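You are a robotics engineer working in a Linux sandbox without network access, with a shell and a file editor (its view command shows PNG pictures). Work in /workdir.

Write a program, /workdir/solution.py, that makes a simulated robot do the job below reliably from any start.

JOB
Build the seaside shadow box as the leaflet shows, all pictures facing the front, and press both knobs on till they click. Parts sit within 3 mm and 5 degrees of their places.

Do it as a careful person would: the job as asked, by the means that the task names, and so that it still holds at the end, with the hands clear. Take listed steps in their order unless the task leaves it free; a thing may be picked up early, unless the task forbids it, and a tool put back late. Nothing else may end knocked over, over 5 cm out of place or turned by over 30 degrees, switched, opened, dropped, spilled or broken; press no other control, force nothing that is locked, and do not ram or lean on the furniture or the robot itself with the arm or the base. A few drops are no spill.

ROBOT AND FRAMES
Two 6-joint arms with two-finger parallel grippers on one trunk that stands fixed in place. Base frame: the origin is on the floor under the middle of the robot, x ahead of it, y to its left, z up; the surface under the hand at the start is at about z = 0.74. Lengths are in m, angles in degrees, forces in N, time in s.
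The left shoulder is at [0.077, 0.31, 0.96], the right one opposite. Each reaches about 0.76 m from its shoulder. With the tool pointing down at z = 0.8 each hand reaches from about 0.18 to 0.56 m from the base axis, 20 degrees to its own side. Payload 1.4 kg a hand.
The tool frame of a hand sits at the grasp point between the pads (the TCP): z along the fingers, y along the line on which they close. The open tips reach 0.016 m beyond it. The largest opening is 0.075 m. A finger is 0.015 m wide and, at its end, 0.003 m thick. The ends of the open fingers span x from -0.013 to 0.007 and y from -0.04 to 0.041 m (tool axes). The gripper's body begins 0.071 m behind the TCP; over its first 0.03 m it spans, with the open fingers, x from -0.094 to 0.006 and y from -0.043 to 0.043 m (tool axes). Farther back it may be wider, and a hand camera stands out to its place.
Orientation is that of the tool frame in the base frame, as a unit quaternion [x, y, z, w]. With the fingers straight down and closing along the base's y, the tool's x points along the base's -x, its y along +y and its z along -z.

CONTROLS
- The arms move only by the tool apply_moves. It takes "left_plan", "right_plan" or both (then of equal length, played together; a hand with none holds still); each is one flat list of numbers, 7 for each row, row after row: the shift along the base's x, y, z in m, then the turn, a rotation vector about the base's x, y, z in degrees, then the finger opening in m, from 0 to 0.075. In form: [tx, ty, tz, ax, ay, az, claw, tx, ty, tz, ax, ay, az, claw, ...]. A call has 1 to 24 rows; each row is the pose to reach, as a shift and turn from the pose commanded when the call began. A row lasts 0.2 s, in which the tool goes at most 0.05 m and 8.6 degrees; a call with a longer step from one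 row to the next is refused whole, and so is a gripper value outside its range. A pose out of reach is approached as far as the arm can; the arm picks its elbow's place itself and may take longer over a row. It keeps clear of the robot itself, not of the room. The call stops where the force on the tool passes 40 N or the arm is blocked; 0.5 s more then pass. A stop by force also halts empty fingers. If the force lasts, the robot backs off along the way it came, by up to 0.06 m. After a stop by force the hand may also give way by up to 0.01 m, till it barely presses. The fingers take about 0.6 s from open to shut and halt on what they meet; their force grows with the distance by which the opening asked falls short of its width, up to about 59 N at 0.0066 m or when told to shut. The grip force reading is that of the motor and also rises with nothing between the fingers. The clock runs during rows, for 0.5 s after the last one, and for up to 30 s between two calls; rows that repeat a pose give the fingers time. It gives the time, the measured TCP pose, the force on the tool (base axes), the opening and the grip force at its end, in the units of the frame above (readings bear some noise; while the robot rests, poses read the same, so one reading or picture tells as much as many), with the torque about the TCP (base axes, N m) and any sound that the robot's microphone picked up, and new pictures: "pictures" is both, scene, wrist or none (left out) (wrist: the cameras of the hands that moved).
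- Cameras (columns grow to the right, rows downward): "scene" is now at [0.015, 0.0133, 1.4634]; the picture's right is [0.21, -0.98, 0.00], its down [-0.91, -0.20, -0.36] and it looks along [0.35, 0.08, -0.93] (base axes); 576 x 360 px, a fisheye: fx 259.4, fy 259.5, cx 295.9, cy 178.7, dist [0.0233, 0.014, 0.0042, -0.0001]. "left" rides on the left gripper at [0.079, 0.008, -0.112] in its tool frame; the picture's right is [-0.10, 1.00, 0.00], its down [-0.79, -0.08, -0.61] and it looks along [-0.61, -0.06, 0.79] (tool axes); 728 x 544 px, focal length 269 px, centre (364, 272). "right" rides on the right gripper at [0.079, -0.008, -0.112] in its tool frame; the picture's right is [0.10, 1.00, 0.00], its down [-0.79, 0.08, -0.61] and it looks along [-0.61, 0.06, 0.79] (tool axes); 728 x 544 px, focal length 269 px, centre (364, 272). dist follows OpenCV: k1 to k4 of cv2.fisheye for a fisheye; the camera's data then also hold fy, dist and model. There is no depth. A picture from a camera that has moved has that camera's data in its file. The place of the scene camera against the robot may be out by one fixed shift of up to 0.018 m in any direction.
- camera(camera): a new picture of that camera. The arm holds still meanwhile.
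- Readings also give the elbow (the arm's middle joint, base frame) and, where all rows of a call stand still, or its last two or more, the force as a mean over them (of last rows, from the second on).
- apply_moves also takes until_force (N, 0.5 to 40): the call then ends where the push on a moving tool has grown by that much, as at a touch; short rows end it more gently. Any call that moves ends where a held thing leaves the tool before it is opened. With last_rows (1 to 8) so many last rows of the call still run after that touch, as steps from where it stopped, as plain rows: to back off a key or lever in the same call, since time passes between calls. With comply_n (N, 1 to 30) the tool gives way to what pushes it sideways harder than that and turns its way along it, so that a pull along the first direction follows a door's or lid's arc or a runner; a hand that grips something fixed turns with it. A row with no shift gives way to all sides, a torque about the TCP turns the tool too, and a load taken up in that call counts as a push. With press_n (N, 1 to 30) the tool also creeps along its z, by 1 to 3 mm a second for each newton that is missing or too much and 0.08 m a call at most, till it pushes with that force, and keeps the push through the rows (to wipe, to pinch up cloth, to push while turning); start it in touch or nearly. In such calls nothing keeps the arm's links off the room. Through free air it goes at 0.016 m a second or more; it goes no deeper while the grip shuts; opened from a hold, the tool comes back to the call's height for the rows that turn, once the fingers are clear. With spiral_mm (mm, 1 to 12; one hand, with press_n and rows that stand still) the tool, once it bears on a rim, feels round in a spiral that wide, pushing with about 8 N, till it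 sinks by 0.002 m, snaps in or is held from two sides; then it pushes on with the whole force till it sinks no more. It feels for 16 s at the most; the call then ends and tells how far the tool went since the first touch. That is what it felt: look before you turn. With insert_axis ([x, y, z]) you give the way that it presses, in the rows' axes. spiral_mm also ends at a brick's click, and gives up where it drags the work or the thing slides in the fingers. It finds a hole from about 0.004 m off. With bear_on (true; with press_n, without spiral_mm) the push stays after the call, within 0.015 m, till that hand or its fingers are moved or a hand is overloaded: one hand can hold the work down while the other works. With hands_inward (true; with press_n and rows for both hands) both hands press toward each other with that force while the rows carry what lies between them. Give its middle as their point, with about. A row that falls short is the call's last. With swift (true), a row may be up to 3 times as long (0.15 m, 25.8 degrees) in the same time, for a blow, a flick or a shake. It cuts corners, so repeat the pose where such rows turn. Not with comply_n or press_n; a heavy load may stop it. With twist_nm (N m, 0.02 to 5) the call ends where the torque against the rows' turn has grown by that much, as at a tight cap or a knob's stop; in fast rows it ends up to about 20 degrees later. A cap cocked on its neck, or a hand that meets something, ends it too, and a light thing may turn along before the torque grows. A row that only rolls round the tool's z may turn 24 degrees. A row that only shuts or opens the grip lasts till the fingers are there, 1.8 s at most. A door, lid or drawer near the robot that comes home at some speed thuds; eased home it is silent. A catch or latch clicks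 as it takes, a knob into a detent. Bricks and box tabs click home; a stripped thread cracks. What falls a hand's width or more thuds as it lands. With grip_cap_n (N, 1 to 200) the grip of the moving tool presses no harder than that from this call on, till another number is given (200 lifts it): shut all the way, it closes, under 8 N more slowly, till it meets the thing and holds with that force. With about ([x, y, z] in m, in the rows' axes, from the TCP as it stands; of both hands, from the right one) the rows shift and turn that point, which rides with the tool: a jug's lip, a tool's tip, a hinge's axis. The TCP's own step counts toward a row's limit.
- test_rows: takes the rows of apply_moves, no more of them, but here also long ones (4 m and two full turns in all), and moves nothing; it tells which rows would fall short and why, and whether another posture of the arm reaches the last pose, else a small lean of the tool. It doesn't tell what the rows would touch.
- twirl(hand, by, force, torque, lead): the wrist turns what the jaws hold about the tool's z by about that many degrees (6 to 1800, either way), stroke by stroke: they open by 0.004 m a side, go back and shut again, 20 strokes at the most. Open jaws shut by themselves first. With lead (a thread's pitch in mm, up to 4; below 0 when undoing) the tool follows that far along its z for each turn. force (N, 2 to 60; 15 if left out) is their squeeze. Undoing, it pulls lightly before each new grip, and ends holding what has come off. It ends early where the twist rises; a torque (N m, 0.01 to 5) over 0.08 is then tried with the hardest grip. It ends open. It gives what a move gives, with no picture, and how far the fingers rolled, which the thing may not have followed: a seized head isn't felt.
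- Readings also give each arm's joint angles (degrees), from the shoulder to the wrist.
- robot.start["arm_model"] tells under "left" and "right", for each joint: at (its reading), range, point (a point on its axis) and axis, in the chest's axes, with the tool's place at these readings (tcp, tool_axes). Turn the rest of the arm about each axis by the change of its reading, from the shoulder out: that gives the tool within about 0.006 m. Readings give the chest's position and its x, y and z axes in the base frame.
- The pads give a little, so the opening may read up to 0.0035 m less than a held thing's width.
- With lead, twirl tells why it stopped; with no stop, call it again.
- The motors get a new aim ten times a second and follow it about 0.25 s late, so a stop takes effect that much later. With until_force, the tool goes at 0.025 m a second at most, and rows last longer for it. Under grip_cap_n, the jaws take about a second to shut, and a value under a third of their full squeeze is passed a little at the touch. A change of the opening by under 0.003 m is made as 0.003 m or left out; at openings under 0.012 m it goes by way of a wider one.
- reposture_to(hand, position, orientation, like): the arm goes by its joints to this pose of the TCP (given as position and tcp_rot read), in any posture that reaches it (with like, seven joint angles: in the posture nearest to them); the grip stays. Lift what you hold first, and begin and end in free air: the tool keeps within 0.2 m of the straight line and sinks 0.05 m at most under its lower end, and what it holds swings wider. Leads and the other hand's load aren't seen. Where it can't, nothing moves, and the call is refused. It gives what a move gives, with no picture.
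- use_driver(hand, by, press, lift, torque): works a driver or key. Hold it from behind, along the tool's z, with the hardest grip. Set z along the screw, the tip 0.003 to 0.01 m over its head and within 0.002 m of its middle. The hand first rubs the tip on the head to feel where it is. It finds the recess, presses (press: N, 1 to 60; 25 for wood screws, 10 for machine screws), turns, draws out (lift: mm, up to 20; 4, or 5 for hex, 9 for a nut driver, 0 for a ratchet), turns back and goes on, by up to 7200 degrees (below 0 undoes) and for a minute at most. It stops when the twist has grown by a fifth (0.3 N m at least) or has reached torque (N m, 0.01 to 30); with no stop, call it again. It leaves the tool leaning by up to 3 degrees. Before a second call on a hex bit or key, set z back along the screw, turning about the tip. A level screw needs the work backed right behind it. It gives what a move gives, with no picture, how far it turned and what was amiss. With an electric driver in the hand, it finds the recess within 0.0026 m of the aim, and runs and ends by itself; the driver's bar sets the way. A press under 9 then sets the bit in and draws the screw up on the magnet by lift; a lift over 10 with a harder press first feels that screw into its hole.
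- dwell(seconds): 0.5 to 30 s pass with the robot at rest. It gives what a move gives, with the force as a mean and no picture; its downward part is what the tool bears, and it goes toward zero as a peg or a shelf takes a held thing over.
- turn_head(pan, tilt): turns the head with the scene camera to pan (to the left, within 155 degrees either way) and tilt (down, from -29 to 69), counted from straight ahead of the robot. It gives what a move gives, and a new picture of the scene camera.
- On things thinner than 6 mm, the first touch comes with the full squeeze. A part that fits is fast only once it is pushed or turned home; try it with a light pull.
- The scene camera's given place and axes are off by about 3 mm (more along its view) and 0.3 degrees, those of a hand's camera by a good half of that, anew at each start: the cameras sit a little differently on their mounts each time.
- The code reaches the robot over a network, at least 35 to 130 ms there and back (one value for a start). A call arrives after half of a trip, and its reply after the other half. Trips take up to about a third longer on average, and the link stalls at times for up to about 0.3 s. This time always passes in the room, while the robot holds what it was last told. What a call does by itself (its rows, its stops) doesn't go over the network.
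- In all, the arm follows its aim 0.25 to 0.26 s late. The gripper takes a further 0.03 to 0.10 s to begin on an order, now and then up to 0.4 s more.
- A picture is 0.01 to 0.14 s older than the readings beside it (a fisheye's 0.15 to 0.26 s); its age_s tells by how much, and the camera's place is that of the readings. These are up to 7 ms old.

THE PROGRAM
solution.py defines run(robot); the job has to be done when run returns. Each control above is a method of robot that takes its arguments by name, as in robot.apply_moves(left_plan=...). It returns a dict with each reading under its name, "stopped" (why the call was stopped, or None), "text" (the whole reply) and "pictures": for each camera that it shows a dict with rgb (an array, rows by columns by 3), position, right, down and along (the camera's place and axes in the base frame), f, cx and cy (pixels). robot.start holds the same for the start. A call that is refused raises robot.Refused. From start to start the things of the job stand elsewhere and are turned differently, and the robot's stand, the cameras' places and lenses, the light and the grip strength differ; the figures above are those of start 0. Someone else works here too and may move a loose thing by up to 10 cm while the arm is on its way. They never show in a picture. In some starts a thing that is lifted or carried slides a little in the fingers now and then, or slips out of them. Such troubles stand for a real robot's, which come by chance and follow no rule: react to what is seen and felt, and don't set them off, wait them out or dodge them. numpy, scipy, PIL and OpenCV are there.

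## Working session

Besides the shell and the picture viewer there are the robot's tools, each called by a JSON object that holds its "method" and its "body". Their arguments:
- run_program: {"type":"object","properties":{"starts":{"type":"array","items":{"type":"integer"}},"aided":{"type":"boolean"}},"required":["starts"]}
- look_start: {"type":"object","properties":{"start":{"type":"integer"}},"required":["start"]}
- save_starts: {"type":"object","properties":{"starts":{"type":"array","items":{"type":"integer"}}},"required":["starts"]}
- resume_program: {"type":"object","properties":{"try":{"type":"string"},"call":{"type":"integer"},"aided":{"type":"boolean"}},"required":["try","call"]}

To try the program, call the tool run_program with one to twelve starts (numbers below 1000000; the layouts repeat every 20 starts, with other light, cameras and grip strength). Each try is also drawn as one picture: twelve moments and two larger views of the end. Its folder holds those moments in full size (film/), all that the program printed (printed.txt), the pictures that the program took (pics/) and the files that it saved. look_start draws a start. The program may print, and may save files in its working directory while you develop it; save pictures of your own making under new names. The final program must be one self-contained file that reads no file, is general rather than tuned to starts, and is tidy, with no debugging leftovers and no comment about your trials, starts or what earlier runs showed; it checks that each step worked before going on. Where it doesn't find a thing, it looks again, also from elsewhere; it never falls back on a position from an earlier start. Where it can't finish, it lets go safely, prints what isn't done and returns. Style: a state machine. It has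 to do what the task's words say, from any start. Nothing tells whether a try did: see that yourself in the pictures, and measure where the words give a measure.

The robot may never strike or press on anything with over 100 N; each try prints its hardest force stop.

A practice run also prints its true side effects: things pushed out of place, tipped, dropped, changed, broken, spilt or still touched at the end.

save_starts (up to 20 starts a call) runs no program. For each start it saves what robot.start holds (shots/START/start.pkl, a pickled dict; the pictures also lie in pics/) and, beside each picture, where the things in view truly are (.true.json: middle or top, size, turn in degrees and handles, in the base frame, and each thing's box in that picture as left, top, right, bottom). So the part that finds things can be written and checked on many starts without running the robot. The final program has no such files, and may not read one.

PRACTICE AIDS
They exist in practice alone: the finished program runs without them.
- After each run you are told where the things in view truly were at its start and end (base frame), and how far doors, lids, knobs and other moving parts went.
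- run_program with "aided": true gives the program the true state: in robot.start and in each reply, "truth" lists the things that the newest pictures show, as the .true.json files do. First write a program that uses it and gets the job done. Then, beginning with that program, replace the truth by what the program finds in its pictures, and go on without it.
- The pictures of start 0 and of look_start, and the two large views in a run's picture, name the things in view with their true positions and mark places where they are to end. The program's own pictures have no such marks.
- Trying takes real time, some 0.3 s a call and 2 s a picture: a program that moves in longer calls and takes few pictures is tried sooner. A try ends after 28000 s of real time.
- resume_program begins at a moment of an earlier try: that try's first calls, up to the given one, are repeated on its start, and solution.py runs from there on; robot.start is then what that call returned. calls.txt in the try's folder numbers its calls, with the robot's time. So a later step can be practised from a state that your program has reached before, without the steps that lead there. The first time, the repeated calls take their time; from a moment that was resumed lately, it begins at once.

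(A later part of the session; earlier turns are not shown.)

```bash
cd /workdir && cat src/20_render.py src/30_track.py src/40_parts.py
```

```text
# ---------------------------------------------------------------------------
# Meshes and a small renderer
# ---------------------------------------------------------------------------
class Mesh:
    """Convex, flat-coloured faces, and the boxes that bound them. Sizes are given in mm and kept in m."""

    def __init__(self):
        self.faces, self.colours, self.normals, self.shades, self.solids = [], [], [], [], []

    def fill(self, corners):
        low, high = np.min(corners, 0) * MM, np.max(corners, 0) * MM
        self.solids.append((shift(*(low + high) / 2), (high - low) / 2))
        return self

    def face(self, corners, colour, outward, shade=None):
        corners = np.array(corners, float) * MM
        normal = np.cross(corners - corners.mean(0), np.roll(corners, -1, 0) - corners.mean(0)).sum(0)
        size = np.linalg.norm(normal)
        if size > 1e-12:
            self.faces.append(corners)
            self.normals.append(normal / size * (1 if normal @ outward >= 0 else -1))
            self.colours.append(colour)
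            self.shades.append(np.nan if shade is None else shade)
        return self

    def loft(self, first, second, colour, ends=(True, True)):
        """The convex solid between two rings of corners. An end may have a colour of its own."""
        first, second = np.array(first, float), np.array(second, float)
        middle = (first.mean(0) + second.mean(0)) / 2
        for k in range(len(first)):
            quad = np.array([first[k - 1], first[k], second[k], second[k - 1]])
            self.face(quad, colour, quad.mean(0) - middle)
        for ring, end in zip((first, second), ends):
            if end:
                self.face(ring, colour if end is True else end, ring.mean(0) - middle)
        return self.fill(np.vstack([first, second]))

    def block(self, xs, ys, zs, colour, top=True):
        ring = [(xs[0], ys[0]), (xs[1], ys[0]), (xs[1], ys[1]), (xs[0], ys[1])]
        return self.loft([(x, y, zs[0]) for x, y in ring], [(x, y, zs[1]) for x, y in ring], colour, (True, top))

    def drum(self, x, y, zs, radii, colour, top=True):
        rings = [[(x + u, y + v, z) for u, v in disc(0, 0, r)] for z, r in zip(zs, radii)]
        return self.loft(*rings, colour, (False, top))

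    def add(self, other, T=np.eye(4)):
        self.faces += [apply(T, face) for face in other.faces]
        self.normals += [T[:3, :3] @ normal for normal in other.normals]
        self.colours += other.colours
        self.shades += other.shades
        self.solids += [(T @ middle, half) for middle, half in other.solids]
        return self

    def skin(self, spacing=0.016):
        """Points on the outsides of the bounding boxes."""
        points = []
        for middle, half in self.solids:
            grid = np.stack(np.meshgrid(*(np.linspace(-h, h, 2 + int(2 * h / spacing)) for h in half)), -1)
            points.append(apply(middle, grid[(np.abs(grid) > half - 1e-9).sum(-1) >= 2]))
        return np.vstack(points)

    def packed(self):
        if getattr(self, "count", None) != len(self.faces):
            self.count = len(self.faces)
            self.corners = np.vstack(self.faces)
            self.starts = np.cumsum([0] + [len(face) for face in self.faces])
            self.table = np.array(self.normals), np.array(self.colours, float), np.array(self.shades)
        return self


def disc(x, y, radius, count=16):
    angles = np.arange(count) * 2 * np.pi / count
    return np.c_[x + radius * np.cos(angles), y + radius * np.sin(angles)]


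class Lens:
    """A pinhole camera's focal length, centre and picture size, in pixels."""

    def __init__(self, f, cx, cy, width, height):
        self.f, self.cx, self.cy, self.width, self.height = f, cx, cy, width, height

    def project(self, points):
        points = np.atleast_2d(points)
        return points[:, :2] / np.maximum(points[:, 2:], 1e-3) * self.f + (self.cx, self.cy)

    def rays(self, pixels):
        pixels = np.atleast_2d(pixels)
        return np.c_[(pixels - (self.cx, self.cy)) / self.f, np.ones(len(pixels))]

    def scaled(self, factor):
        return Lens(self.f * factor, (self.cx + 0.5) * factor - 0.5, (self.cy + 0.5) * factor - 0.5,
                    int(self.width * factor), int(self.height * factor))

    def cropped(self, x0, y0, x1, y1):
        return Lens(self.f, self.cx - x0, self.cy - y0, x1 - x0, y1 - y0)


def clip_near(corners, near=0.012):
    kept = []
    for a, b in zip(corners, np.roll(corners, -1, 0)):
        if a[2] >= near:
            kept.append(a)
        if (a[2] >= near) != (b[2] >= near):
            kept.append(a + (b - a) * (near - a[2]) / (b[2] - a[2]))
    return np.array(kept)


def render(items, camera, lens, fine=2):
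    """Draws (mesh, pose) items from a camera pose, fine times oversampled.

    Gives the colour picture, and for each of its pixels the nearest item within it
    (-1 for the table) and that item's inverse depth.
    """
    big = lens.scaled(fine)
    nearness = np.zeros((big.height, big.width), np.float32)
    index = np.zeros(nearness.shape, np.int32)
    xs = ((np.arange(big.width) - big.cx) / big.f).astype(np.float32)
    ys = ((np.arange(big.height) - big.cy) / big.f).astype(np.float32)
    palette, owners = [np.array([TABLE_COLOUR], float)], [-1]
    to_camera = inverse(camera)
    for number, (mesh, T) in enumerate(items):
        normals, colours, shades = mesh.packed().table
        upward = np.clip(normals @ T[2, :3], 0, 1)
        palette.append(colours * np.where(np.isnan(shades), 0.66 + 0.34 * upward, shades)[:, None])
        local = to_camera @ T
        points = apply(local, mesh.corners)
        normals = normals @ local[:3, :3].T
        firsts = mesh.starts[:-1]
        offsets = (normals * points[firsts]).sum(1)
        pixels = big.project(points)
        low, high = np.minimum.reduceat(pixels, firsts), np.maximum.reduceat(pixels, firsts)
        closest = np.minimum.reduceat(points[:, 2], firsts)
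        inside = (high >= 0).all(1) & (low < (big.width, big.height)).all(1)
        ahead = np.maximum.reduceat(points[:, 2], firsts) > 0.012
        for k in np.flatnonzero((offsets < -1e-6) & ahead & (inside | (closest < 0.012))):
            span = slice(mesh.starts[k], mesh.starts[k + 1])
            outline = pixels[span] if closest[k] >= 0.012 else big.project(clip_near(points[span]))
            x0, y0 = np.maximum(np.ceil(outline.min(0)), 0).astype(int)
            x1, y1 = np.minimum(np.floor(outline.max(0)) + 1, (big.width, big.height)).astype(int)
            if x1 <= x0 or y1 <= y0:
                continue
            following = np.concatenate([outline[1:], outline[:1]])
            rise = following[:, 1] - outline[:, 1]
            along = (np.arange(y0, y1)[:, None] - outline[:, 1]) / np.where(rise == 0, 1e-12, rise)
            crossing = outline[:, 0] + along * (following[:, 0] - outline[:, 0])
            met = (along >= 0) & (along <= 1)
            left = np.where(met, crossing, 1e9).min(1).astype(np.float32)[:, None]
            right = np.where(met, crossing, -1e9).max(1).astype(np.float32)[:, None]
            columns = np.arange(x0, x1, dtype=np.float32)
            a, b, c = (normals[k] / offsets[k]).astype(np.float32)
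            here = (a * xs[x0:x1] + c) + (b * ys[y0:y1])[:, None]
            window = nearness[y0:y1, x0:x1]
            wins = (columns >= left) & (columns <= right) & (here > window)
            np.copyto(window, here, where=wins)
            np.copyto(index[y0:y1, x0:x1], len(owners) + k, where=wins)
        owners += [number] * len(offsets)
    size = (lens.width, lens.height)
    colour = cv2.resize(np.take(np.vstack(palette).astype(np.uint8), index, 0), size, interpolation=cv2.INTER_AREA)
    middle = slice(fine // 2, None, fine)
    return colour, np.take(np.array(owners, np.int16), index[middle, middle]), nearness[middle, middle]


# ---------------------------------------------------------------------------
# Comparing a rendered view with a real picture
# ---------------------------------------------------------------------------
CHANNELS = np.array([[0.33, 0.45, 0.22], [1.5, -1.5, 0.0], [-0.6, -0.6, 1.2]], np.float32)


def features(rgb, blur=0.7):
    """Log brightness and two log colour ratios: steps in them hardly depend on the light."""
    return cv2.transform(np.log(cv2.GaussianBlur(rgb.astype(np.float32), (0, 0), blur) + 14), CHANNELS)


def gradients(image):
    return (cv2.Sobel(image, cv2.CV_32F, 1, 0, scale=0.125), cv2.Sobel(image, cv2.CV_32F, 0, 1, scale=0.125))


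def sample(image, x, y):
    return cv2.remap(image, x.astype(np.float32), y.astype(np.float32), cv2.INTER_LINEAR,
                     borderMode=cv2.BORDER_REPLICATE)


class Picture:
    """A pinhole picture, with its features at full, half and quarter size."""

    def __init__(self, rgb, lens):
        self.rgb, self.lens, self.levels = rgb, lens, {}

    def level(self, shrink):
        if shrink not in self.levels:
            lens = self.lens.scaled(1 / shrink)
            whole = self.rgb[:lens.height * shrink, :lens.width * shrink]
            small = cv2.resize(whole, (lens.width, lens.height), interpolation=cv2.INTER_AREA)
            self.levels[shrink] = lens, features(small)
        return self.levels[shrink]


def camera_pose(shot):
    axes = np.array([shot["right"], shot["down"], shot["along"]]).T
    return pose(shot["position"], Rotation.from_matrix(axes).as_matrix())


def hand_picture(shot):
    height, width = shot["rgb"].shape[:2]
    return Picture(shot["rgb"], Lens(shot["f"], shot["cx"] - 0.5, shot["cy"] - 0.5, width, height))


def overhead_picture(shot):
    """The fisheye's picture as a pinhole camera in its place would take it, looking straight down; and that pose."""
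    lens = Lens(320, 340, 400, 680, 380)
    overhead = pose(shot["position"], np.array([[0, -1, 0], [-1, 0, 0], [0, 0, -1.0]]))
    pixels = np.mgrid[:lens.height, :lens.width][::-1].reshape(2, -1).T
    rays = lens.rays(pixels) @ (inverse(camera_pose(shot)) @ overhead)[:3, :3].T
    radius = np.hypot(rays[:, 0], rays[:, 1]) + 1e-9
    angle = np.arctan2(radius, rays[:, 2])
    scale = angle * np.polyval([*shot["dist"][::-1], 1], angle ** 2) / radius
    x, y = (shot[centre] - 0.5 + shot[focal] * rays[:, k] * scale
            for k, (centre, focal) in enumerate((("cx", "f"), ("cy", "fy"))))
    maps = (values.reshape(lens.height, lens.width).astype(np.float32) for values in (x, y))
    return Picture(cv2.remap(shot["rgb"], *maps, cv2.INTER_CUBIC, borderMode=cv2.BORDER_REPLICATE), lens), overhead


def window_round(items, camera, lens, margin):
    """The part of the picture in which the items lie, or None."""
    points = np.vstack([apply(inverse(camera) @ T, mesh.packed().corners) for mesh, T in items])
    if points[:, 2].max() < 0.02:
        return None
    pixels = lens.project(points)
    x0, y0 = np.maximum(pixels.min(0) - margin, 0).astype(int)
    x1, y1 = np.minimum(pixels.max(0) + margin, (lens.width, lens.height)).astype(int)
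    return (x0, y0, x1, y1) if min(x1 - x0, y1 - y0) > 8 else None


class Edges:
    """Points on the edges of a rendered view, and how well the picture matches them when shifted.

    targets are the items whose edges count, others only stand in front or behind, and
    nothing near the screens (the hand's own fingers) is used.
    """
    STEP = 0.5

    def __init__(self, picture, camera, targets, others=(), screens=(), shrink=1, reach=4, most=500):
        lens, real = picture.level(shrink)
        self.count = 0
        window = window_round(targets, camera, lens, 8)
        if window is None:
            return
        crop = lens.cropped(*window)
        colour, owner, nearness = render([*targets, *others, *screens], camera, crop, 2 if shrink < 4 else 3)
        drawn = features(colour)
        gx, gy = gradients(drawn)
        xx, xy, yy = (np.einsum("ijk,ijk->ij", a, b) for a, b in ((gx, gx), (gx, gy), (gy, gy)))
        strength = np.sqrt(xx + yy)
        usable = strength > 0.045
        if screens:
            hidden = (owner >= len(targets) + len(others)).astype(np.uint8)
            usable &= cv2.dilate(hidden, disc_kernel(max(2, 4 // shrink))) == 0
        usable[:4] = usable[-4:] = usable[:, :4] = usable[:, -4:] = False
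        v, u = np.nonzero(usable)
        if not len(u):
            return
        angle = 0.5 * np.arctan2(2 * xy[v, u], xx[v, u] - yy[v, u])
        normal = np.c_[np.cos(angle), np.sin(angle)]
        across = np.rint(normal).astype(int)
        ridge = ((strength[v, u] >= strength[v + across[:, 1], u + across[:, 0]])
                 & (strength[v, u] > strength[v - across[:, 1], u - across[:, 0]]))
        u, v, normal = u[ridge], v[ridge], normal[ridge]
        around = np.array([(0, 0), (1, 0), (-1, 0), (0, 1), (0, -1), (1, 1), (1, -1), (-1, 1), (-1, -1)])
        us, vs = u[:, None] + around[:, 0], v[:, None] + around[:, 1]
        pick = np.arange(len(u)), nearness[vs, us].argmax(1)
        item, near = owner[vs, us][pick], nearness[vs, us][pick]
        chosen = []
        for number in range(len(targets)):
            own = np.flatnonzero(item == number)
            chosen.append(own[np.random.default_rng(0).permutation(len(own))[:most]])
        chosen = np.concatenate(chosen)
        self.count = len(chosen)
        if not self.count:
            return
        self.item, self.normal = item[chosen], normal[chosen]
        local = np.c_[u, v][chosen].astype(float)
        self.pixel = local + window[:2]
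        self.point = crop.rays(local) / near[chosen, None]
        self.focal = lens.f
        self.shifts = np.arange(-reach, reach + 0.01, self.STEP)
        self._match(drawn, local, real, reach)

    def _slopes(self, image, pixels, half):
        """The change of the features across each edge, smoothed along it."""
        steps = np.arange(-half - self.STEP, half + self.STEP + 0.01, self.STEP)
        nx, ny = self.normal[:, :1], self.normal[:, 1:]
        values = sum(sample(image, pixels[:, :1] + nx * steps - ny * side, pixels[:, 1:] + ny * steps + nx * side)
                     for side in (-1.2, 0, 1.2)) / 3
        return (values[:, 2:] - values[:, :-2]) / (2 * self.STEP)

    def _match(self, drawn, local, real, reach, half=3.0):
        """Scores each shift. Where the colours agree the brightness may step the wrong way, as it does in shadows."""
        taper = np.exp(-0.5 * (np.arange(-half, half + 0.01, self.STEP) / 2.0) ** 2).astype(np.float32)
        wanted, seen = self._slopes(drawn, local, half), self._slopes(real, self.pixel, half + reach)
        windows = np.lib.stride_tricks.sliding_window_view(seen, len(taper), 1)
        products = np.einsum("nsct,ntc->cns", windows, wanted * taper[:, None])
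        light, colour = products[0], products[1] + products[2]
        product = colour + np.maximum(light, np.minimum(-0.7 * light, 2 * colour))
        energy = np.lib.stride_tricks.sliding_window_view((seen ** 2).sum(2), len(taper), 1) @ taper
< truncated lines 305-346 >
...ed) < 1.2)


def pixel_slopes(points, directions, focal):
    """How far points move along directions in the picture, in pixels, for a step in the camera's frame."""
    x, y, z = np.atleast_2d(points).T
    nx, ny = np.asarray(directions, float).T
    by_shift = focal * np.c_[nx / z, ny / z, -(nx * x + ny * y) / z ** 2]
    return np.c_[by_shift, np.cross(points, by_shift)]


def disc_kernel(radius):
    return cv2.getStructuringElement(cv2.MORPH_ELLIPSE, (2 * radius + 1, 2 * radius + 1))


def direction_field(image):
    """Gradients scaled to about unit length wherever there is an edge."""
    field = np.dstack(gradients(image))
    return field / np.sqrt((field ** 2).sum(2, keepdims=True) + 0.06 ** 2)


def slide(picture, camera, targets, others, screens, reach, shrink=2):
    """Slides a rendered view over the picture by up to reach pixels.

    Gives the best score, the shift in pixels, and the middle of the targets' edges in the
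    camera's frame; or None if the targets are not in view.
    """
    lens, real = picture.level(shrink)
    window = window_round(targets, camera, lens, 3)
    if window is None:
        return None
    crop = lens.cropped(*window)
    colour, owner, nearness = render([*targets, *others], camera, crop)
    own = ((owner >= 0) & (owner < len(targets))).astype(np.uint8)
    key = "field", shrink
    if key not in picture.levels:
        field = direction_field(real)
        if screens:
            hidden = (render(screens, camera, lens, 1)[1] >= 0).astype(np.uint8)
            field[cv2.dilate(hidden, disc_kernel(max(2, 6 // shrink))) > 0] = 0
        picture.levels[key] = field
    template = direction_field(features(colour)) * cv2.dilate(own, disc_kernel(1))[..., None]
    weight = (template ** 2).sum(2)
    v, u = np.nonzero((weight > 0.3) & (own > 0))
    if len(u) < 8:
        return None
    r = int(np.ceil(reach / shrink))
    x0, y0, x1, y1 = window
    area = np.pad(picture.levels[key], ((r, r), (r, r), (0, 0)))[y0:y1 + 2 * r, x0:x1 + 2 * r]
    scores = sum(cv2.matchTemplate(np.ascontiguousarray(area[..., k:k + 3]),
                                   np.ascontiguousarray(template[..., k:k + 3]), cv2.TM_CCORR) for k in (0, 3))
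    _, best, _, place = cv2.minMaxLoc(scores / weight.sum())
    middle = crop.rays([[u.mean(), v.mean()]])[0] / nearness[v, u].mean()
    return best, (np.array(place) - r) * float(shrink), middle


# ---------------------------------------------------------------------------
# The kit. Every part has x to the right, y to the back and z up from its foot (mm).
# ---------------------------------------------------------------------------
TABLE_Z = 0.74
BOARD_TOP, FLOOR_TOP, POST_TOP, PIN_TOP, LID_THICKNESS, SOCKET_DEPTH = 7.0, 12.0, 103.0, 118.5, 5.8, 8.6
PINS = (np.array([-80.5, -54.5]), np.array([80.5, 54.5]))

TABLE_COLOUR, SAND, SEA, BEECH = (200, 172, 130), (200, 182, 124), (72, 142, 190), (205, 172, 122)
WALNUT, WALNUT_TOP, PLYWOOD, SLATE = (128, 82, 54), (158, 110, 80), (165, 118, 88), (104, 108, 112)
WHITE, RED, YELLOW, GREEN = (235, 230, 222), (180, 42, 44), (220, 175, 45), (80, 150, 70)
PALE_BLUE, TEAL, NAVY, CHARCOAL = (170, 205, 225), (85, 165, 165), (35, 85, 150), (62, 62, 64)


def rectangle(x0, x1, z0, z1):
    return [(x0, z0), (x1, z0), (x1, z1), (x0, z1)]


def stroke(a, b, width):
    a, b = np.array(a, float), np.array(b, float)
    side = np.array([b[1] - a[1], a[0] - b[0]]) * width / 2 / np.linalg.norm(b - a)
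    return [a - side, b - side, b + side, a + side]


def plate(pieces, paint=(), edge=PLYWOOD, back=BEECH):
    """A 4 mm plate from convex (outline, colour) pieces, with painted shapes on its front."""
    mesh = Mesh()
    for outline, colour in pieces:
        mesh.loft([(x, -2, z) for x, z in outline], [(x, 2, z) for x, z in outline], edge, (colour, back or colour))
    for layer, (outline, colour) in enumerate(paint):
        for side in (-1, 1)[:1 if back else 2]:
            mesh.face([(x, side * (2.02 + 0.002 * layer), z) for x, z in outline], colour, (0, side, 0))
    return mesh


def tab(length, colour=PLYWOOD, height=9.5):
    return rectangle(-length / 2, length / 2, 0, height), colour


def breakers(length, count, top, drop, colour, foam, tab_length):
    width = length / count
    arc = [(width / 2 * s, top - drop * s * s) for s in np.linspace(1, -1, 7)]
    pieces, paint = [tab(tab_length)], []
    for middle in (np.arange(count) - (count - 1) / 2) * width:
        foot = [(middle - width / 2, 9.5), (middle + width / 2, 9.5)]
        pieces.append((foot + [(middle + x, z) for x, z in arc], foam))
        paint.append((foot + [(middle + x, z - 2.6) for x, z in arc], colour))
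    return plate(pieces, paint)


def huts_mesh():
    pieces, paint = [tab(30)], []
    for x, colour in ((-20, RED), (0, YELLOW), (20, GREEN)):
        foot = [(x - 10, 9.5), (x + 10, 9.5)]
        pieces.append((foot + [(x + 10, 35.7), (x, 45), (x - 10, 35.7)], WHITE))
        paint += [(foot + [(x + 10, 33.2), (x, 42.3), (x - 10, 33.2)], colour),
                  (rectangle(x - 4.2, x + 4.2, 13.2, 32), WHITE), (disc(x, 37.8, 2.1, 8), WHITE)]
    return plate(pieces, paint)


def boat_mesh():
    return plate([tab(18, (45, 110, 160), 21.5), ([(-15, 21.5), (15, 21.5), (22, 31.5), (-22, 31.5)], RED),
                  ([(-20.5, 31.5), (21, 31.5), (11, 47), (-10.6, 47)], WHITE),
                  ([(-10.6, 47), (11, 47), (1, 62), (-1, 62)], WHITE)],
                 [([(-17, 33.5), (-2, 33.5), (-2, 58)], YELLOW), (rectangle(-1, 1, 31.5, 62), WALNUT),
                  ([(-18.5, 27.2), (18.5, 27.2), (19.5, 29), (-19.5, 29)], WHITE)])


def pier_mesh():
    return plate([tab(38), (rectangle(-34, 34, 9.5, 44), (105, 165, 195)), (rectangle(-28, -2, 44, 54), WHITE),
                  ([(-30, 54), (0, 54), (-9, 61), (-21, 61)], GREEN)],
                 [(rectangle(-34, 34, 40, 44), WALNUT)]
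                 + [(rectangle(x - 1.2, x + 1.2, 9.5, 40), WALNUT) for x in range(-30, 31, 10)]
                 + [(rectangle(x - 1.5, x + 1.5, 46, 52), (35, 55, 90)) for x in (-24, -18, -12, -6)])


def lighthouse_mesh():
    def band(z0, z1):
        a, b = (10.3 - (z - 25) * 4 / 45 for z in (z0, z1))
        return [(-a, z0), (a, z0), (b, z1), (-b, z1)]

    return plate([tab(22), ([(-18, 9.5), (18, 9.5), (16, 20), (11, 25), (-12, 25), (-17, 21)], (105, 95, 88)),
                  (band(25, 70), RED), (rectangle(-8.3, 8.3, 70, 73), (35, 32, 30)),
                  (rectangle(-5, 5, 73, 79.7), YELLOW), ([(-6.8, 79.7), (6.8, 79.7), (0, 87)], RED)],
                 [(band(z0, z1), WHITE) for z0, z1 in ((25, 31.7), (39.5, 46.7), (54.5, 61.7))])


def wheel_mesh():
    cabins = disc(0, 58, 23.5, 12)
    return plate([tab(26), (disc(0, 58, 29, 24), PALE_BLUE),
                  ([(-19.7, 9.5), (19.7, 9.5), (10.5, 31.5), (-10.5, 31.5)], PALE_BLUE)],
                 [(stroke((0, 58), (x, 9.5), 2.5), (70, 82, 92)) for x in (-16, 16)]
                 + [(disc(x, z, 3.7, 10), (RED, YELLOW, (125, 75, 165))[k % 3]) for k, (x, z) in enumerate(cabins)]
                 + [(disc(0, 58, 3, 10), RED)])


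def side_mesh():
    return plate([(rectangle(-50, 50, 0, 90), WHITE)],
                 [(rectangle(x, x + 8, 0, 90), TEAL) for x in range(-44, 44, 16)], WHITE, None)


def sky_mesh():
    return plate([(rectangle(-76, 76, 0, 90), (125, 180, 230))],
                 [(rectangle(-76, 76, 0, 30.5), (50, 115, 170)), (disc(15, 73, 9), (245, 210, 70))], BEECH, BEECH)


def pane_mesh():
    """Only the pane's white border is drawn; its middle is clear."""
    border = (rectangle(-76, -66, 0, 90), rectangle(66, 76, 0, 90), rectangle(-66, 66, 83, 90),
              rectangle(-66, 66, 0, 7))
    return plate([(outline, WHITE) for outline in border], (), (150, 158, 158), (175, 178, 176))


def add_socket(mesh, x, y, z, length, height, colour, floor, slot=4.7, wall=3.0, lead=1.0):
    def ring(grow, level):
        a, b = (length + slot - 4) / 2 + grow, slot / 2 + grow
        return np.array([(u, v, level) for u, v in rectangle(x - a, x + a, y - b, y + b)])

    rings = [ring(wall, z), ring(wall, z + height), ring(lead, z + height), ring(0, z + height - 1.5 * lead),
             ring(0, z + 0.05)]
    up = np.array([0, 0, 1])
    for k, outward in enumerate(np.array([(-1, 0, 0), (0, -1, 0), (1, 0, 0), (0, 1, 0)])):
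        for a, b, facing, shade in zip(rings, rings[1:], (outward, up, up, -outward), (0.6, 1, 0.92, 0.42)):
            mesh.face([a[k - 1], a[k], b[k], b[k - 1]], colour, facing, shade)
    mesh.face(rings[-1], floor, up, 0.7).fill(np.vstack(rings))


def post_mesh():
    """A corner post with its two grooves; its outer corner is at the origin."""
    mesh, neck = Mesh(), POST_TOP - 1.5
    pillars = ((-11.6, 0, -11.6, 0, (1, 0, 1, 0)), (-16, -7.9, -16, -7.9, (0, 1, 0, 1)),
               (-16, -11.6, -3.3, 0, (0, 0, 1, 0)), (-3.3, 0, -16, -11.6, (1, 0, 0, 0)))
    for x0, x1, y0, y1, grooved in pillars:
        low = rectangle(x0, x1, y0, y1)
        high = rectangle(*(np.array([x0, x1, y0, y1]) + 1.2 * np.array(grooved) * (1, -1, 1, -1)))
        for k, (outward, side) in enumerate((((-1, 0, 0), 0), ((0, -1, 0), 2), ((1, 0, 0), 1), ((0, 1, 0), 3))):
            a, b = low[k - 1], low[k]
            mesh.face([(*a, FLOOR_TOP), (*b, FLOOR_TOP), (*b, neck), (*a, neck)], WALNUT, outward,
                      0.25 if grooved[side] else None)
            mesh.face([(*a, neck), (*b, neck), (*high[k], POST_TOP), (*high[k - 1], POST_TOP)], WALNUT, outward)
        mesh.face([(*corner, POST_TOP) for corner in high], WALNUT_TOP, (0, 0, 1))
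    return mesh.fill([(-16, -16, FLOOR_TOP), (0, 0, POST_TOP)])


# For each cutout: its mesh, the length of its tab, its holder on the board, its socket in the box,
# the height to which the fingertips reach down, and how far off its middle they may pinch.
CUTOUTS = {
    "surf": (breakers(128, 7, 25, 4.5, (165, 205, 200), WHITE, 60), 60, (-62, -105), (0, -36), 14, 36),
    "beach huts": (huts_mesh(), 30, (85, -105), (-36, -17), 24, 12),
    "boat": (boat_mesh(), 18, (85, -50), (38, -17), 34, 0),
    "wave": (breakers(132, 6, 36, 4.5, NAVY, (130, 170, 215), 76), 76, (-62, -50), (0, 1), 19, 36),
    "pier": (pier_mesh(), 38, (-75, 10), (-32, 19), 34, 12),
    "lighthouse": (lighthouse_mesh(), 22, (95, 10), (48, 21), 58, 0),
    "big wheel": (wheel_mesh(), 26, (15, 10), (4, 37), 64, 0),
}
SIDE_HOLDERS, SKY_HOLDER, PANE_HOLDER, RAILS = ((66, 85), (-66, 85)), (-30, 115), (-30, 60), (-108, 48)
HOLDER_DEPTH = 12.0


def box_mesh():
    mesh, post = Mesh().block((-88, 88), (-62, 62), (0, FLOOR_TOP), WALNUT, SAND), post_mesh()
    mesh.face([(x, -62.1, z) for x, z in rectangle(-28, 28, 1, 11)], (190, 145, 50), (0, -1, 0))
    for x, y in rectangle(-1, 1, -1, 1):
        mesh.add(post, pose((88 * x * MM, 62 * y * MM, 0), np.diag([x, y, 1.0])))
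    for x, y in PINS:
        mesh.drum(x, y, (POST_TOP, PIN_TOP - 2), (3, 3), BEECH, False).drum(x, y, (PIN_TOP - 2, PIN_TOP), (3, 1.8), BEECH)
    for name, (_, length, _, (x, y), _, _) in CUTOUTS.items():
        add_socket(mesh, x, y, FLOOR_TOP, length, SOCKET_DEPTH,
                   (205, 185, 130) if name in ("surf", "beach huts") else SEA, (120, 105, 80))
    return mesh


def board_mesh(holders, rails=()):
    mesh = Mesh().block((-140, 140), (-140, 140), (0, BOARD_TOP), CHARCOAL, SLATE)
    for (x, y), length, depth in holders:
        add_socket(mesh, x, y, BOARD_TOP, length, depth, BEECH, CHARCOAL)
    for x in rails:
        mesh.block((x - 4, x + 4), (-100, -20), (BOARD_TOP, 15.5), BEECH)
    return mesh


def lid_mesh():
    mesh, top = Mesh(), LID_THICKNESS
    for s in (-1, 1):
        mesh.block((-88, 88), (44 * s, 62 * s), (0, top), WALNUT, WALNUT_TOP)
        mesh.block((68 * s, 88 * s), (-44, 44), (0, top), WALNUT, WALNUT_TOP)
        mesh.block((70 * s, 83.3 * s), (-7, 7), (top, 17), WALNUT)
    for x, y in PINS:
        mesh.face([(*corner, top + 0.05) for corner in disc(x, y, 3.5)], (50, 34, 24), (0, 0, 1))
    return mesh.block((-83, 83), (-7, 7), (17, 27.3), WALNUT, WALNUT_TOP)


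def knob_mesh():
    return Mesh().drum(0, 0, (0, 14.3), (9.1, 9.1), RED, False).drum(0, 0, (14.3, 17), (9.1, 6.6), (195, 52, 54))


def leaflet_mesh():
    """The leaflet on its easel, with its title and pictures as plain patches."""
    patches = [(rectangle(-182, -20, 272, 284), (130, 128, 126)), (rectangle(-143, -58, 18, 80), (140, 112, 95)),
               (rectangle(52, 148, 14, 80), (155, 118, 70))]
    patches += [(rectangle(x - 29, x + 29, z, z + 46), (178, 170, 160)) for x in (-150, -50, 50, 150) for z in (102, 186)]
    sheet = plate([(rectangle(-210, 210, 0, 297), WHITE)], patches, WHITE, WHITE)
    return Mesh().add(sheet, turn("x", -30) @ shift(y=2 * MM)).block((-210, 210), (6, 185), (0, 4), WHITE)


# ---------------------------------------------------------------------------
# The hand, in the tool frame (mm)
# ---------------------------------------------------------------------------
FINGER_TIP = 16 * MM
# Up the finger: height, far edge, thickness.
FINGER_PROFILE = np.array([(15.7, -3.8, 2.8), (9.2, -12, 3.9), (-0.8, -21.6, 5.5), (-12.8, -30.8, 7.9),
                           (-25.8, -43.8, 13.3), (-38.8, -53, 18.6), (-50.8, -64, 23.5), (-61, -82, 26)])
MIRROR = pose(matrix=np.diag([1.0, -1.0, 1.0]))
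DOWN = pose(matrix=np.diag([-1.0, 1.0, -1.0]))


def finger_rings(heights):
    rings = []
    for z in heights:
        far, thick = (np.interp(-z, -FINGER_PROFILE[:, 0], FINGER_PROFILE[:, k]) for k in (1, 2))
        inner = (15.7 - z) * 0.038
        rings.append([(far, inner, z), (6.6, inner, z), (6.6, thick, z), (far, 0.2 * inner + 0.8 * thick, z)])
    return np.array(rings)


def finger_mesh():
    mesh, rings = Mesh(), finger_rings(FINGER_PROFILE[:, 0])
    for lower, upper in zip(rings, rings[1:]):
        mesh.loft(lower, upper, (50, 50, 52))
    mesh.shades = [1.0] * len(mesh.shades)
    return mesh


FINGER = finger_mesh()
CARRIAGE = Mesh().block((-94, 8), (-28, 29), (-72, -53), CHARCOAL)
PALM = (Mesh().block((-94, 7), (-50, 50), (-100, -62), CHARCOAL).drum(-44, 0, (-200, -100), (34, 34), CHARCOAL)
        .block((69, 89), (-16, 16), (-140, -124), CHARCOAL))


def hand_items(T, width):
    jaws = T @ shift(y=width / 2), T @ MIRROR @ shift(y=width / 2)
    return [(mesh, jaw) for mesh in (FINGER, CARRIAGE) for jaw in jaws] + [(PALM, T)]


def hand_probes(width):
    """Balls (x, y, z, radius in m) that outline the hand with its camera."""
    rings = finger_rings(np.arange(15.7, -62, -7.0))
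    outer = np.vstack([rings[:, 2] + share * (rings[:, 3] - rings[:, 2]) for share in (0, 0.33, 0.67, 1)])
    outer[:, 1] += width / 2 / MM
    fingers = np.c_[np.vstack([outer, outer * (1, -1, 1)]), np.zeros(2 * len(outer))]
    body = [(x, y, -78, 12) for x in np.linspace(-82, -5, 6) for y in np.linspace(-36, 36, 5)]
    wrist = [(-44, 0, -115, 40), (-44, 0, -165, 45), (20, 0, -122, 8), (45, 0, -120, 8), (82, 0, -117, 22)]
    return np.vstack([fingers, body, wrist]) * MM
```

```bash
cd /workdir && cat src/50_belief.py src/55_view.py
```

```text
# ---------------------------------------------------------------------------
# The belief: where everything is, and how surely (one Kalman filter)
# ---------------------------------------------------------------------------
def sigmas(mm, degrees):
    """Standard deviations of a step, from shifts in mm and turns in degrees (one for all, or one per axis)."""
    return np.r_[np.broadcast_to(mm, 3) * MM, np.radians(np.broadcast_to(degrees, 3))]


def flat(mm, degrees):
    """Standard deviations for a thing that stands on a level surface."""
    return sigmas((mm, mm, 0.1), (0.03, 0.03, degrees))


class Thing:
    """Anything with a pose against a parent (None for the base frame)."""

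    def __init__(self, name, mesh, parent, local):
        self.name, self.mesh, self.parent, self.local = name, mesh, parent, local
        self.slopes, self.span = np.eye(6), None

    def pose(self):
        return self.local if self.parent is None else self.parent.pose() @ self.local

    def item(self):
        return self.mesh, self.pose()

    def advance(self, step):
        self.local = self.local @ nudge(step)

    def rides_on(self, other):
        return self is other or (self.parent is not None and self.parent.rides_on(other))


class Joints(Thing):
    """The tool's pose as the motors read it, corrected by an offset for each joint."""

    def __init__(self, chain):
        super().__init__("joints", None, None, np.eye(4))
        self.chain, self.offsets = chain, np.zeros(6)
        self.reading, self.angles, self.places = chain.tool, chain.rest, None

    def advance(self, step):
        self.offsets = self.offsets + np.degrees(step)
        self.local, self.places, self.slopes = self.chain.forward(self.angles + self.offsets)

    def read(self, reading):
        self.reading, self.angles = reading, self.chain.solve(reading)[0]
        self.advance(np.zeros(6))


class Belief:
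    """The things, and the joint covariance of a small step of each against its parent."""

    def __init__(self):
        self.things, self.spread = [], np.zeros((0, 0))

    def add(self, thing, sigma):
        size = len(self.spread)
        thing.span, self.spread = slice(size, size + 6), np.pad(self.spread, (0, 6))
        self.things.append(thing)
        self.loosen(thing, sigma)
        return thing

    def loosen(self, thing, sigma, about=np.eye(4)):
        """The thing may have moved by so much, about a frame given in its own."""
        root = adjoint(about) * sigma
        self.spread[thing.span, thing.span] += root @ root.T

    def fade(self, thing, share, sigma):
        """Keeps only a share of what is known of the thing's step."""
        self.spread[thing.span] *= share
        self.spread[:, thing.span] *= share
        self.loosen(thing, sigma * np.sqrt(1 - share ** 2))

    def put(self, thing, parent, local, sigma):
        thing.parent, thing.local = parent, local
        self.fade(thing, 0, sigma)

    def slopes(self, thing):
        """The thing's step, in its own frame, for a unit of each unknown."""
        result, back, link = np.zeros((6, len(self.spread))), inverse(thing.pose()), thing
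        while link is not None:
            result[:, link.span] = adjoint(back @ link.pose()) @ link.slopes
            link = link.parent
        return result

    def slopes_from(self, viewer, thing):
        """The thing's step against a viewer, in the viewer's frame."""
        return adjoint(inverse(viewer.pose()) @ thing.pose()) @ self.slopes(thing) - self.slopes(viewer)

    def attach(self, thing, parent):
        """From now on the thing rides on another parent."""
        before, place = self.slopes(thing), thing.pose()
        thing.parent, thing.local = parent, place if parent is None else inverse(parent.pose()) @ place
        change = np.eye(len(self.spread))
        change[thing.span] += before - self.slopes(thing)
        self.spread = change @ self.spread @ change.T

    def gain(self, rows, noise):
        return self.spread @ rows.T @ np.linalg.inv(rows @ self.spread @ rows.T + np.diag(np.square(noise)))

    def tell(self, rows, surprise, noise):
        """Takes in a measurement: rows times the unknowns are surprise, give or take noise."""
        gain = self.gain(rows, noise)
        self.advance(gain @ surprise)
        self.spread = self.spread - gain @ rows @ self.spread

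    def advance(self, step):
        for thing in self.things:
            thing.advance(step[thing.span])

    def state(self):
        return self.spread.copy(), [dict(vars(thing)) for thing in self.things]

    def restore(self, state):
        self.spread = state[0].copy()
        for thing, values in zip(self.things, state[1]):
            vars(thing).update(values)


# ---------------------------------------------------------------------------
# Seeing: fitting the belief to one picture, and searching it for a thing
# ---------------------------------------------------------------------------
class Match:
    """How well a thing's edges lay on a picture: the number of points, and the share that agreed."""

    def __init__(self, agreement=()):
        self.count = len(agreement)
        self.share = float(np.mean(agreement)) if self.count else 0.0
        self.seen = self.count >= 10 and self.share >= 0.4
        self.missing = self.count >= 20 and not self.seen


class View:
    """One picture, the camera that took it, and a function that lists the items that may hide parts of it."""

    def __init__(self, belief, picture, camera, screens=list):
        self.belief, self.picture, self.camera, self.screens = belief, picture, camera, screens

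    def corners(self, thing):
        """Some of the thing's corners that lie in the picture, in the camera's frame."""
        lens, corners = self.picture.lens, thing.mesh.packed().corners
        points = apply(inverse(self.camera.pose()) @ thing.pose(), corners[::1 + len(corners) // 60])
        pixels = lens.project(points)
        return points[(points[:, 2] > 0.03) & (pixels >= 0).all(1) & (pixels < (lens.width, lens.height)).all(1)]

    def doubt(self, thing):
        """How many pixels the thing may be off in the picture (one standard deviation)."""
        points, moves = self.corners(thing), self.belief.slopes_from(self.camera, thing)
        if not len(points):
            return 0.0
        spread = moves @ self.belief.spread @ moves.T
        rows = [pixel_slopes(points, axis, self.picture.lens.f) for axis in np.eye(2)]
        return np.sqrt(max(((slopes @ spread) * slopes).sum(1).mean() for slopes in rows))

    def rough_step(self, things):
        """A first step that lays the things roughly on the picture, all together."""
        lens, camera = self.picture.lens, self.camera.pose()
        moves = self.belief.slopes_from(self.camera, things[0])
        most = 2.5 * np.degrees(np.sqrt(moves[5] @ self.belief.spread @ moves[5]))
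        reach, items, tries = min(3 * self.doubt(things[0]), 90), [thing.item() for thing in things], []
        for roll in 2.5 * np.arange(-int(most / 2.5), int(most / 2.5) + 1):
            found = slide(self.picture, camera @ turn("z", roll), items, (), (), reach)
            if found:
                tries.append((*found, roll))
        if not tries:
            return np.zeros(len(self.belief.spread))
        _, pixels, middle, roll = max(tries, key=lambda found: found[0])
        before = apply(turn("z", roll), middle)
        rows = np.vstack([pixel_slopes(before, np.eye(2), lens.f), np.eye(6)[5]]) @ moves
        surprise = np.r_[(lens.project(middle) - lens.project(before))[0] + pixels, -np.radians(roll)]
        return self.belief.gain(rows, (1, 1, np.radians(1))) @ surprise

    def study(self, things, others=(), doubt=None):
        """Fits the belief to the things' edges, the first thing being the main one. Gives each thing's Match."""
        belief, matches = self.belief, {thing: Match() for thing in things}
        things = [thing for thing in things if len(self.corners(thing))]
        if not things:
            return matches
        before, prior = belief.state(), np.linalg.inv(belief.spread)
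        step, information = np.zeros(len(prior)), 0
        if doubt is None:
            doubt = self.doubt(things[0])
            if doubt > 5:
                step = self.rough_step([thing for thing in things if not thing.rides_on(self.camera.parent)] or things)
        levels = [(4, 4), (2, 4), (2, 3), (1, 3), (1, 2)] if doubt > 2.5 else [(2, 4), (1, 3), (1, 2)]
        for shrink, reach in levels:
            belief.restore(before)
            belief.advance(step)
            camera = self.camera.pose()
            edges = Edges(self.picture, camera, [thing.item() for thing in things],
                          [thing.item() for thing in others], self.screens(), shrink, reach)
            if not edges.count:
                continue
            maps = np.array([belief.slopes_from(self.camera, thing) for thing in things])
            blurs = [self.blur(inverse(camera) @ thing.pose()) for thing in things]
            result = edges.solve(maps, blurs, prior, step, [True] * len(things))
            if (shrink, reach) == levels[-1]:
                matches.update({thing: Match(result[2][edges.item == k]) for k, thing in enumerate(things)})
                result = edges.solve(maps, blurs, prior, step, [matches[thing].seen for thing in things])
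                information = result[1]
            step = result[0]
        belief.restore(before)
        if any(match.seen for match in matches.values()):
            belief.advance(step)
            belief.spread = np.linalg.inv(prior + information)
        return matches

    def blur(self, place):
        """The spread of a thing's pose that one picture leaves, for faults of the lens and of the model."""
        root = adjoint(place) * sigmas(0.1 + 0.25 * np.linalg.norm(place[:3, 3]) / self.picture.lens.f / MM, 0.08)
        return root @ root.T

    def on_level(self, pixels, z):
        """Where the rays through the pixels meet a height."""
        camera = self.camera.pose()
        rays = self.picture.lens.rays(pixels) @ camera[:3, :3].T
        return camera[:3, 3] + rays * ((z - camera[2, 3]) / np.minimum(rays[:, 2], -0.05))[:, None]

    def slid(self, things, guess, distance, shrink):
        """The best match of the things when the first is slid over its level from a guess: score and pose."""
        camera, lens = self.camera.pose(), self.picture.lens
        move = guess @ inverse(things[0].pose())
        reach = min(distance * lens.f / np.linalg.norm(guess[:3, 3] - camera[:3, 3]), 120)
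        found = slide(self.picture, camera, [(thing.mesh, move @ thing.pose()) for thing in things], (), (), reach, shrink)
        if not found:
            return -1.0, guess
        middle = apply(camera, found[2])
        return found[0], shift(*self.on_level(lens.project(found[2]) + found[1], middle[2])[0] - middle) @ guess

    def search(self, things, guesses, distance, sigma, others=(), keep=4):
        """Seeks the first thing, with those riding on it, within a distance of the guessed poses.

        If it is found the belief takes it in. Gives its Match.
        """
        belief, thing = self.belief, things[0]
        size = np.ptp(thing.mesh.packed().corners, axis=0).max()
        span = size * self.picture.lens.f / np.linalg.norm(guesses[0][:3, 3] - self.camera.pose()[:3, 3]) if guesses else 0
        shrink = 4 if span > 200 else 2 if span > 50 else 1
        ranked = sorted((self.slid(things, guess, distance, shrink) for guess in guesses), key=lambda pair: -pair[0])
        ranked = sorted((self.slid(things, guess, 0.02, max(shrink // 2, 1)) for _, guess in ranked[:3 * keep]),
                        key=lambda pair: -pair[0])
        before, tried = belief.state(), []
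        best = 0, Match(), before
        for _, guess in ranked:
            if len(tried) < keep and all(np.greater(gap(guess, other), (0.01, 8)).any() for other in tried):
                tried.append(guess)
                belief.restore(before)
                belief.put(thing, None, guess, sigma)
                matches = self.study(things, others, doubt=3 if shrink > 2 else 0)
                merit = np.average([match.share for match in matches.values()],
                                   weights=[match.count + 1e-9 for match in matches.values()])
                if matches[thing].seen and merit > best[0]:
                    best = merit, matches[thing], belief.state()
        belief.restore(best[2])
        return best[1]

    def red_spots(self, z, diameter):
        """The places, on a level, of red patches of about that size."""
        rgb = cv2.GaussianBlur(self.picture.rgb, (0, 0), 0.7).astype(np.float32)
        red = (rgb[..., 0] > 1.75 * rgb[..., 1] + 8) & (rgb[..., 0] > 1.6 * rgb[..., 2] + 8)
        count, _, stats, middles = cv2.connectedComponentsWithStats(red.astype(np.uint8))
        if count < 2:
            return []
        places, camera = self.on_level(middles[1:], z), self.camera.pose()
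        across = diameter * self.picture.lens.f / ((places - camera[:3, 3]) @ camera[:3, 2])
        fill = stats[1:, cv2.CC_STAT_AREA] / across ** 2
        return list(places[(fill > 0.2) & (fill < 2.6)])
```

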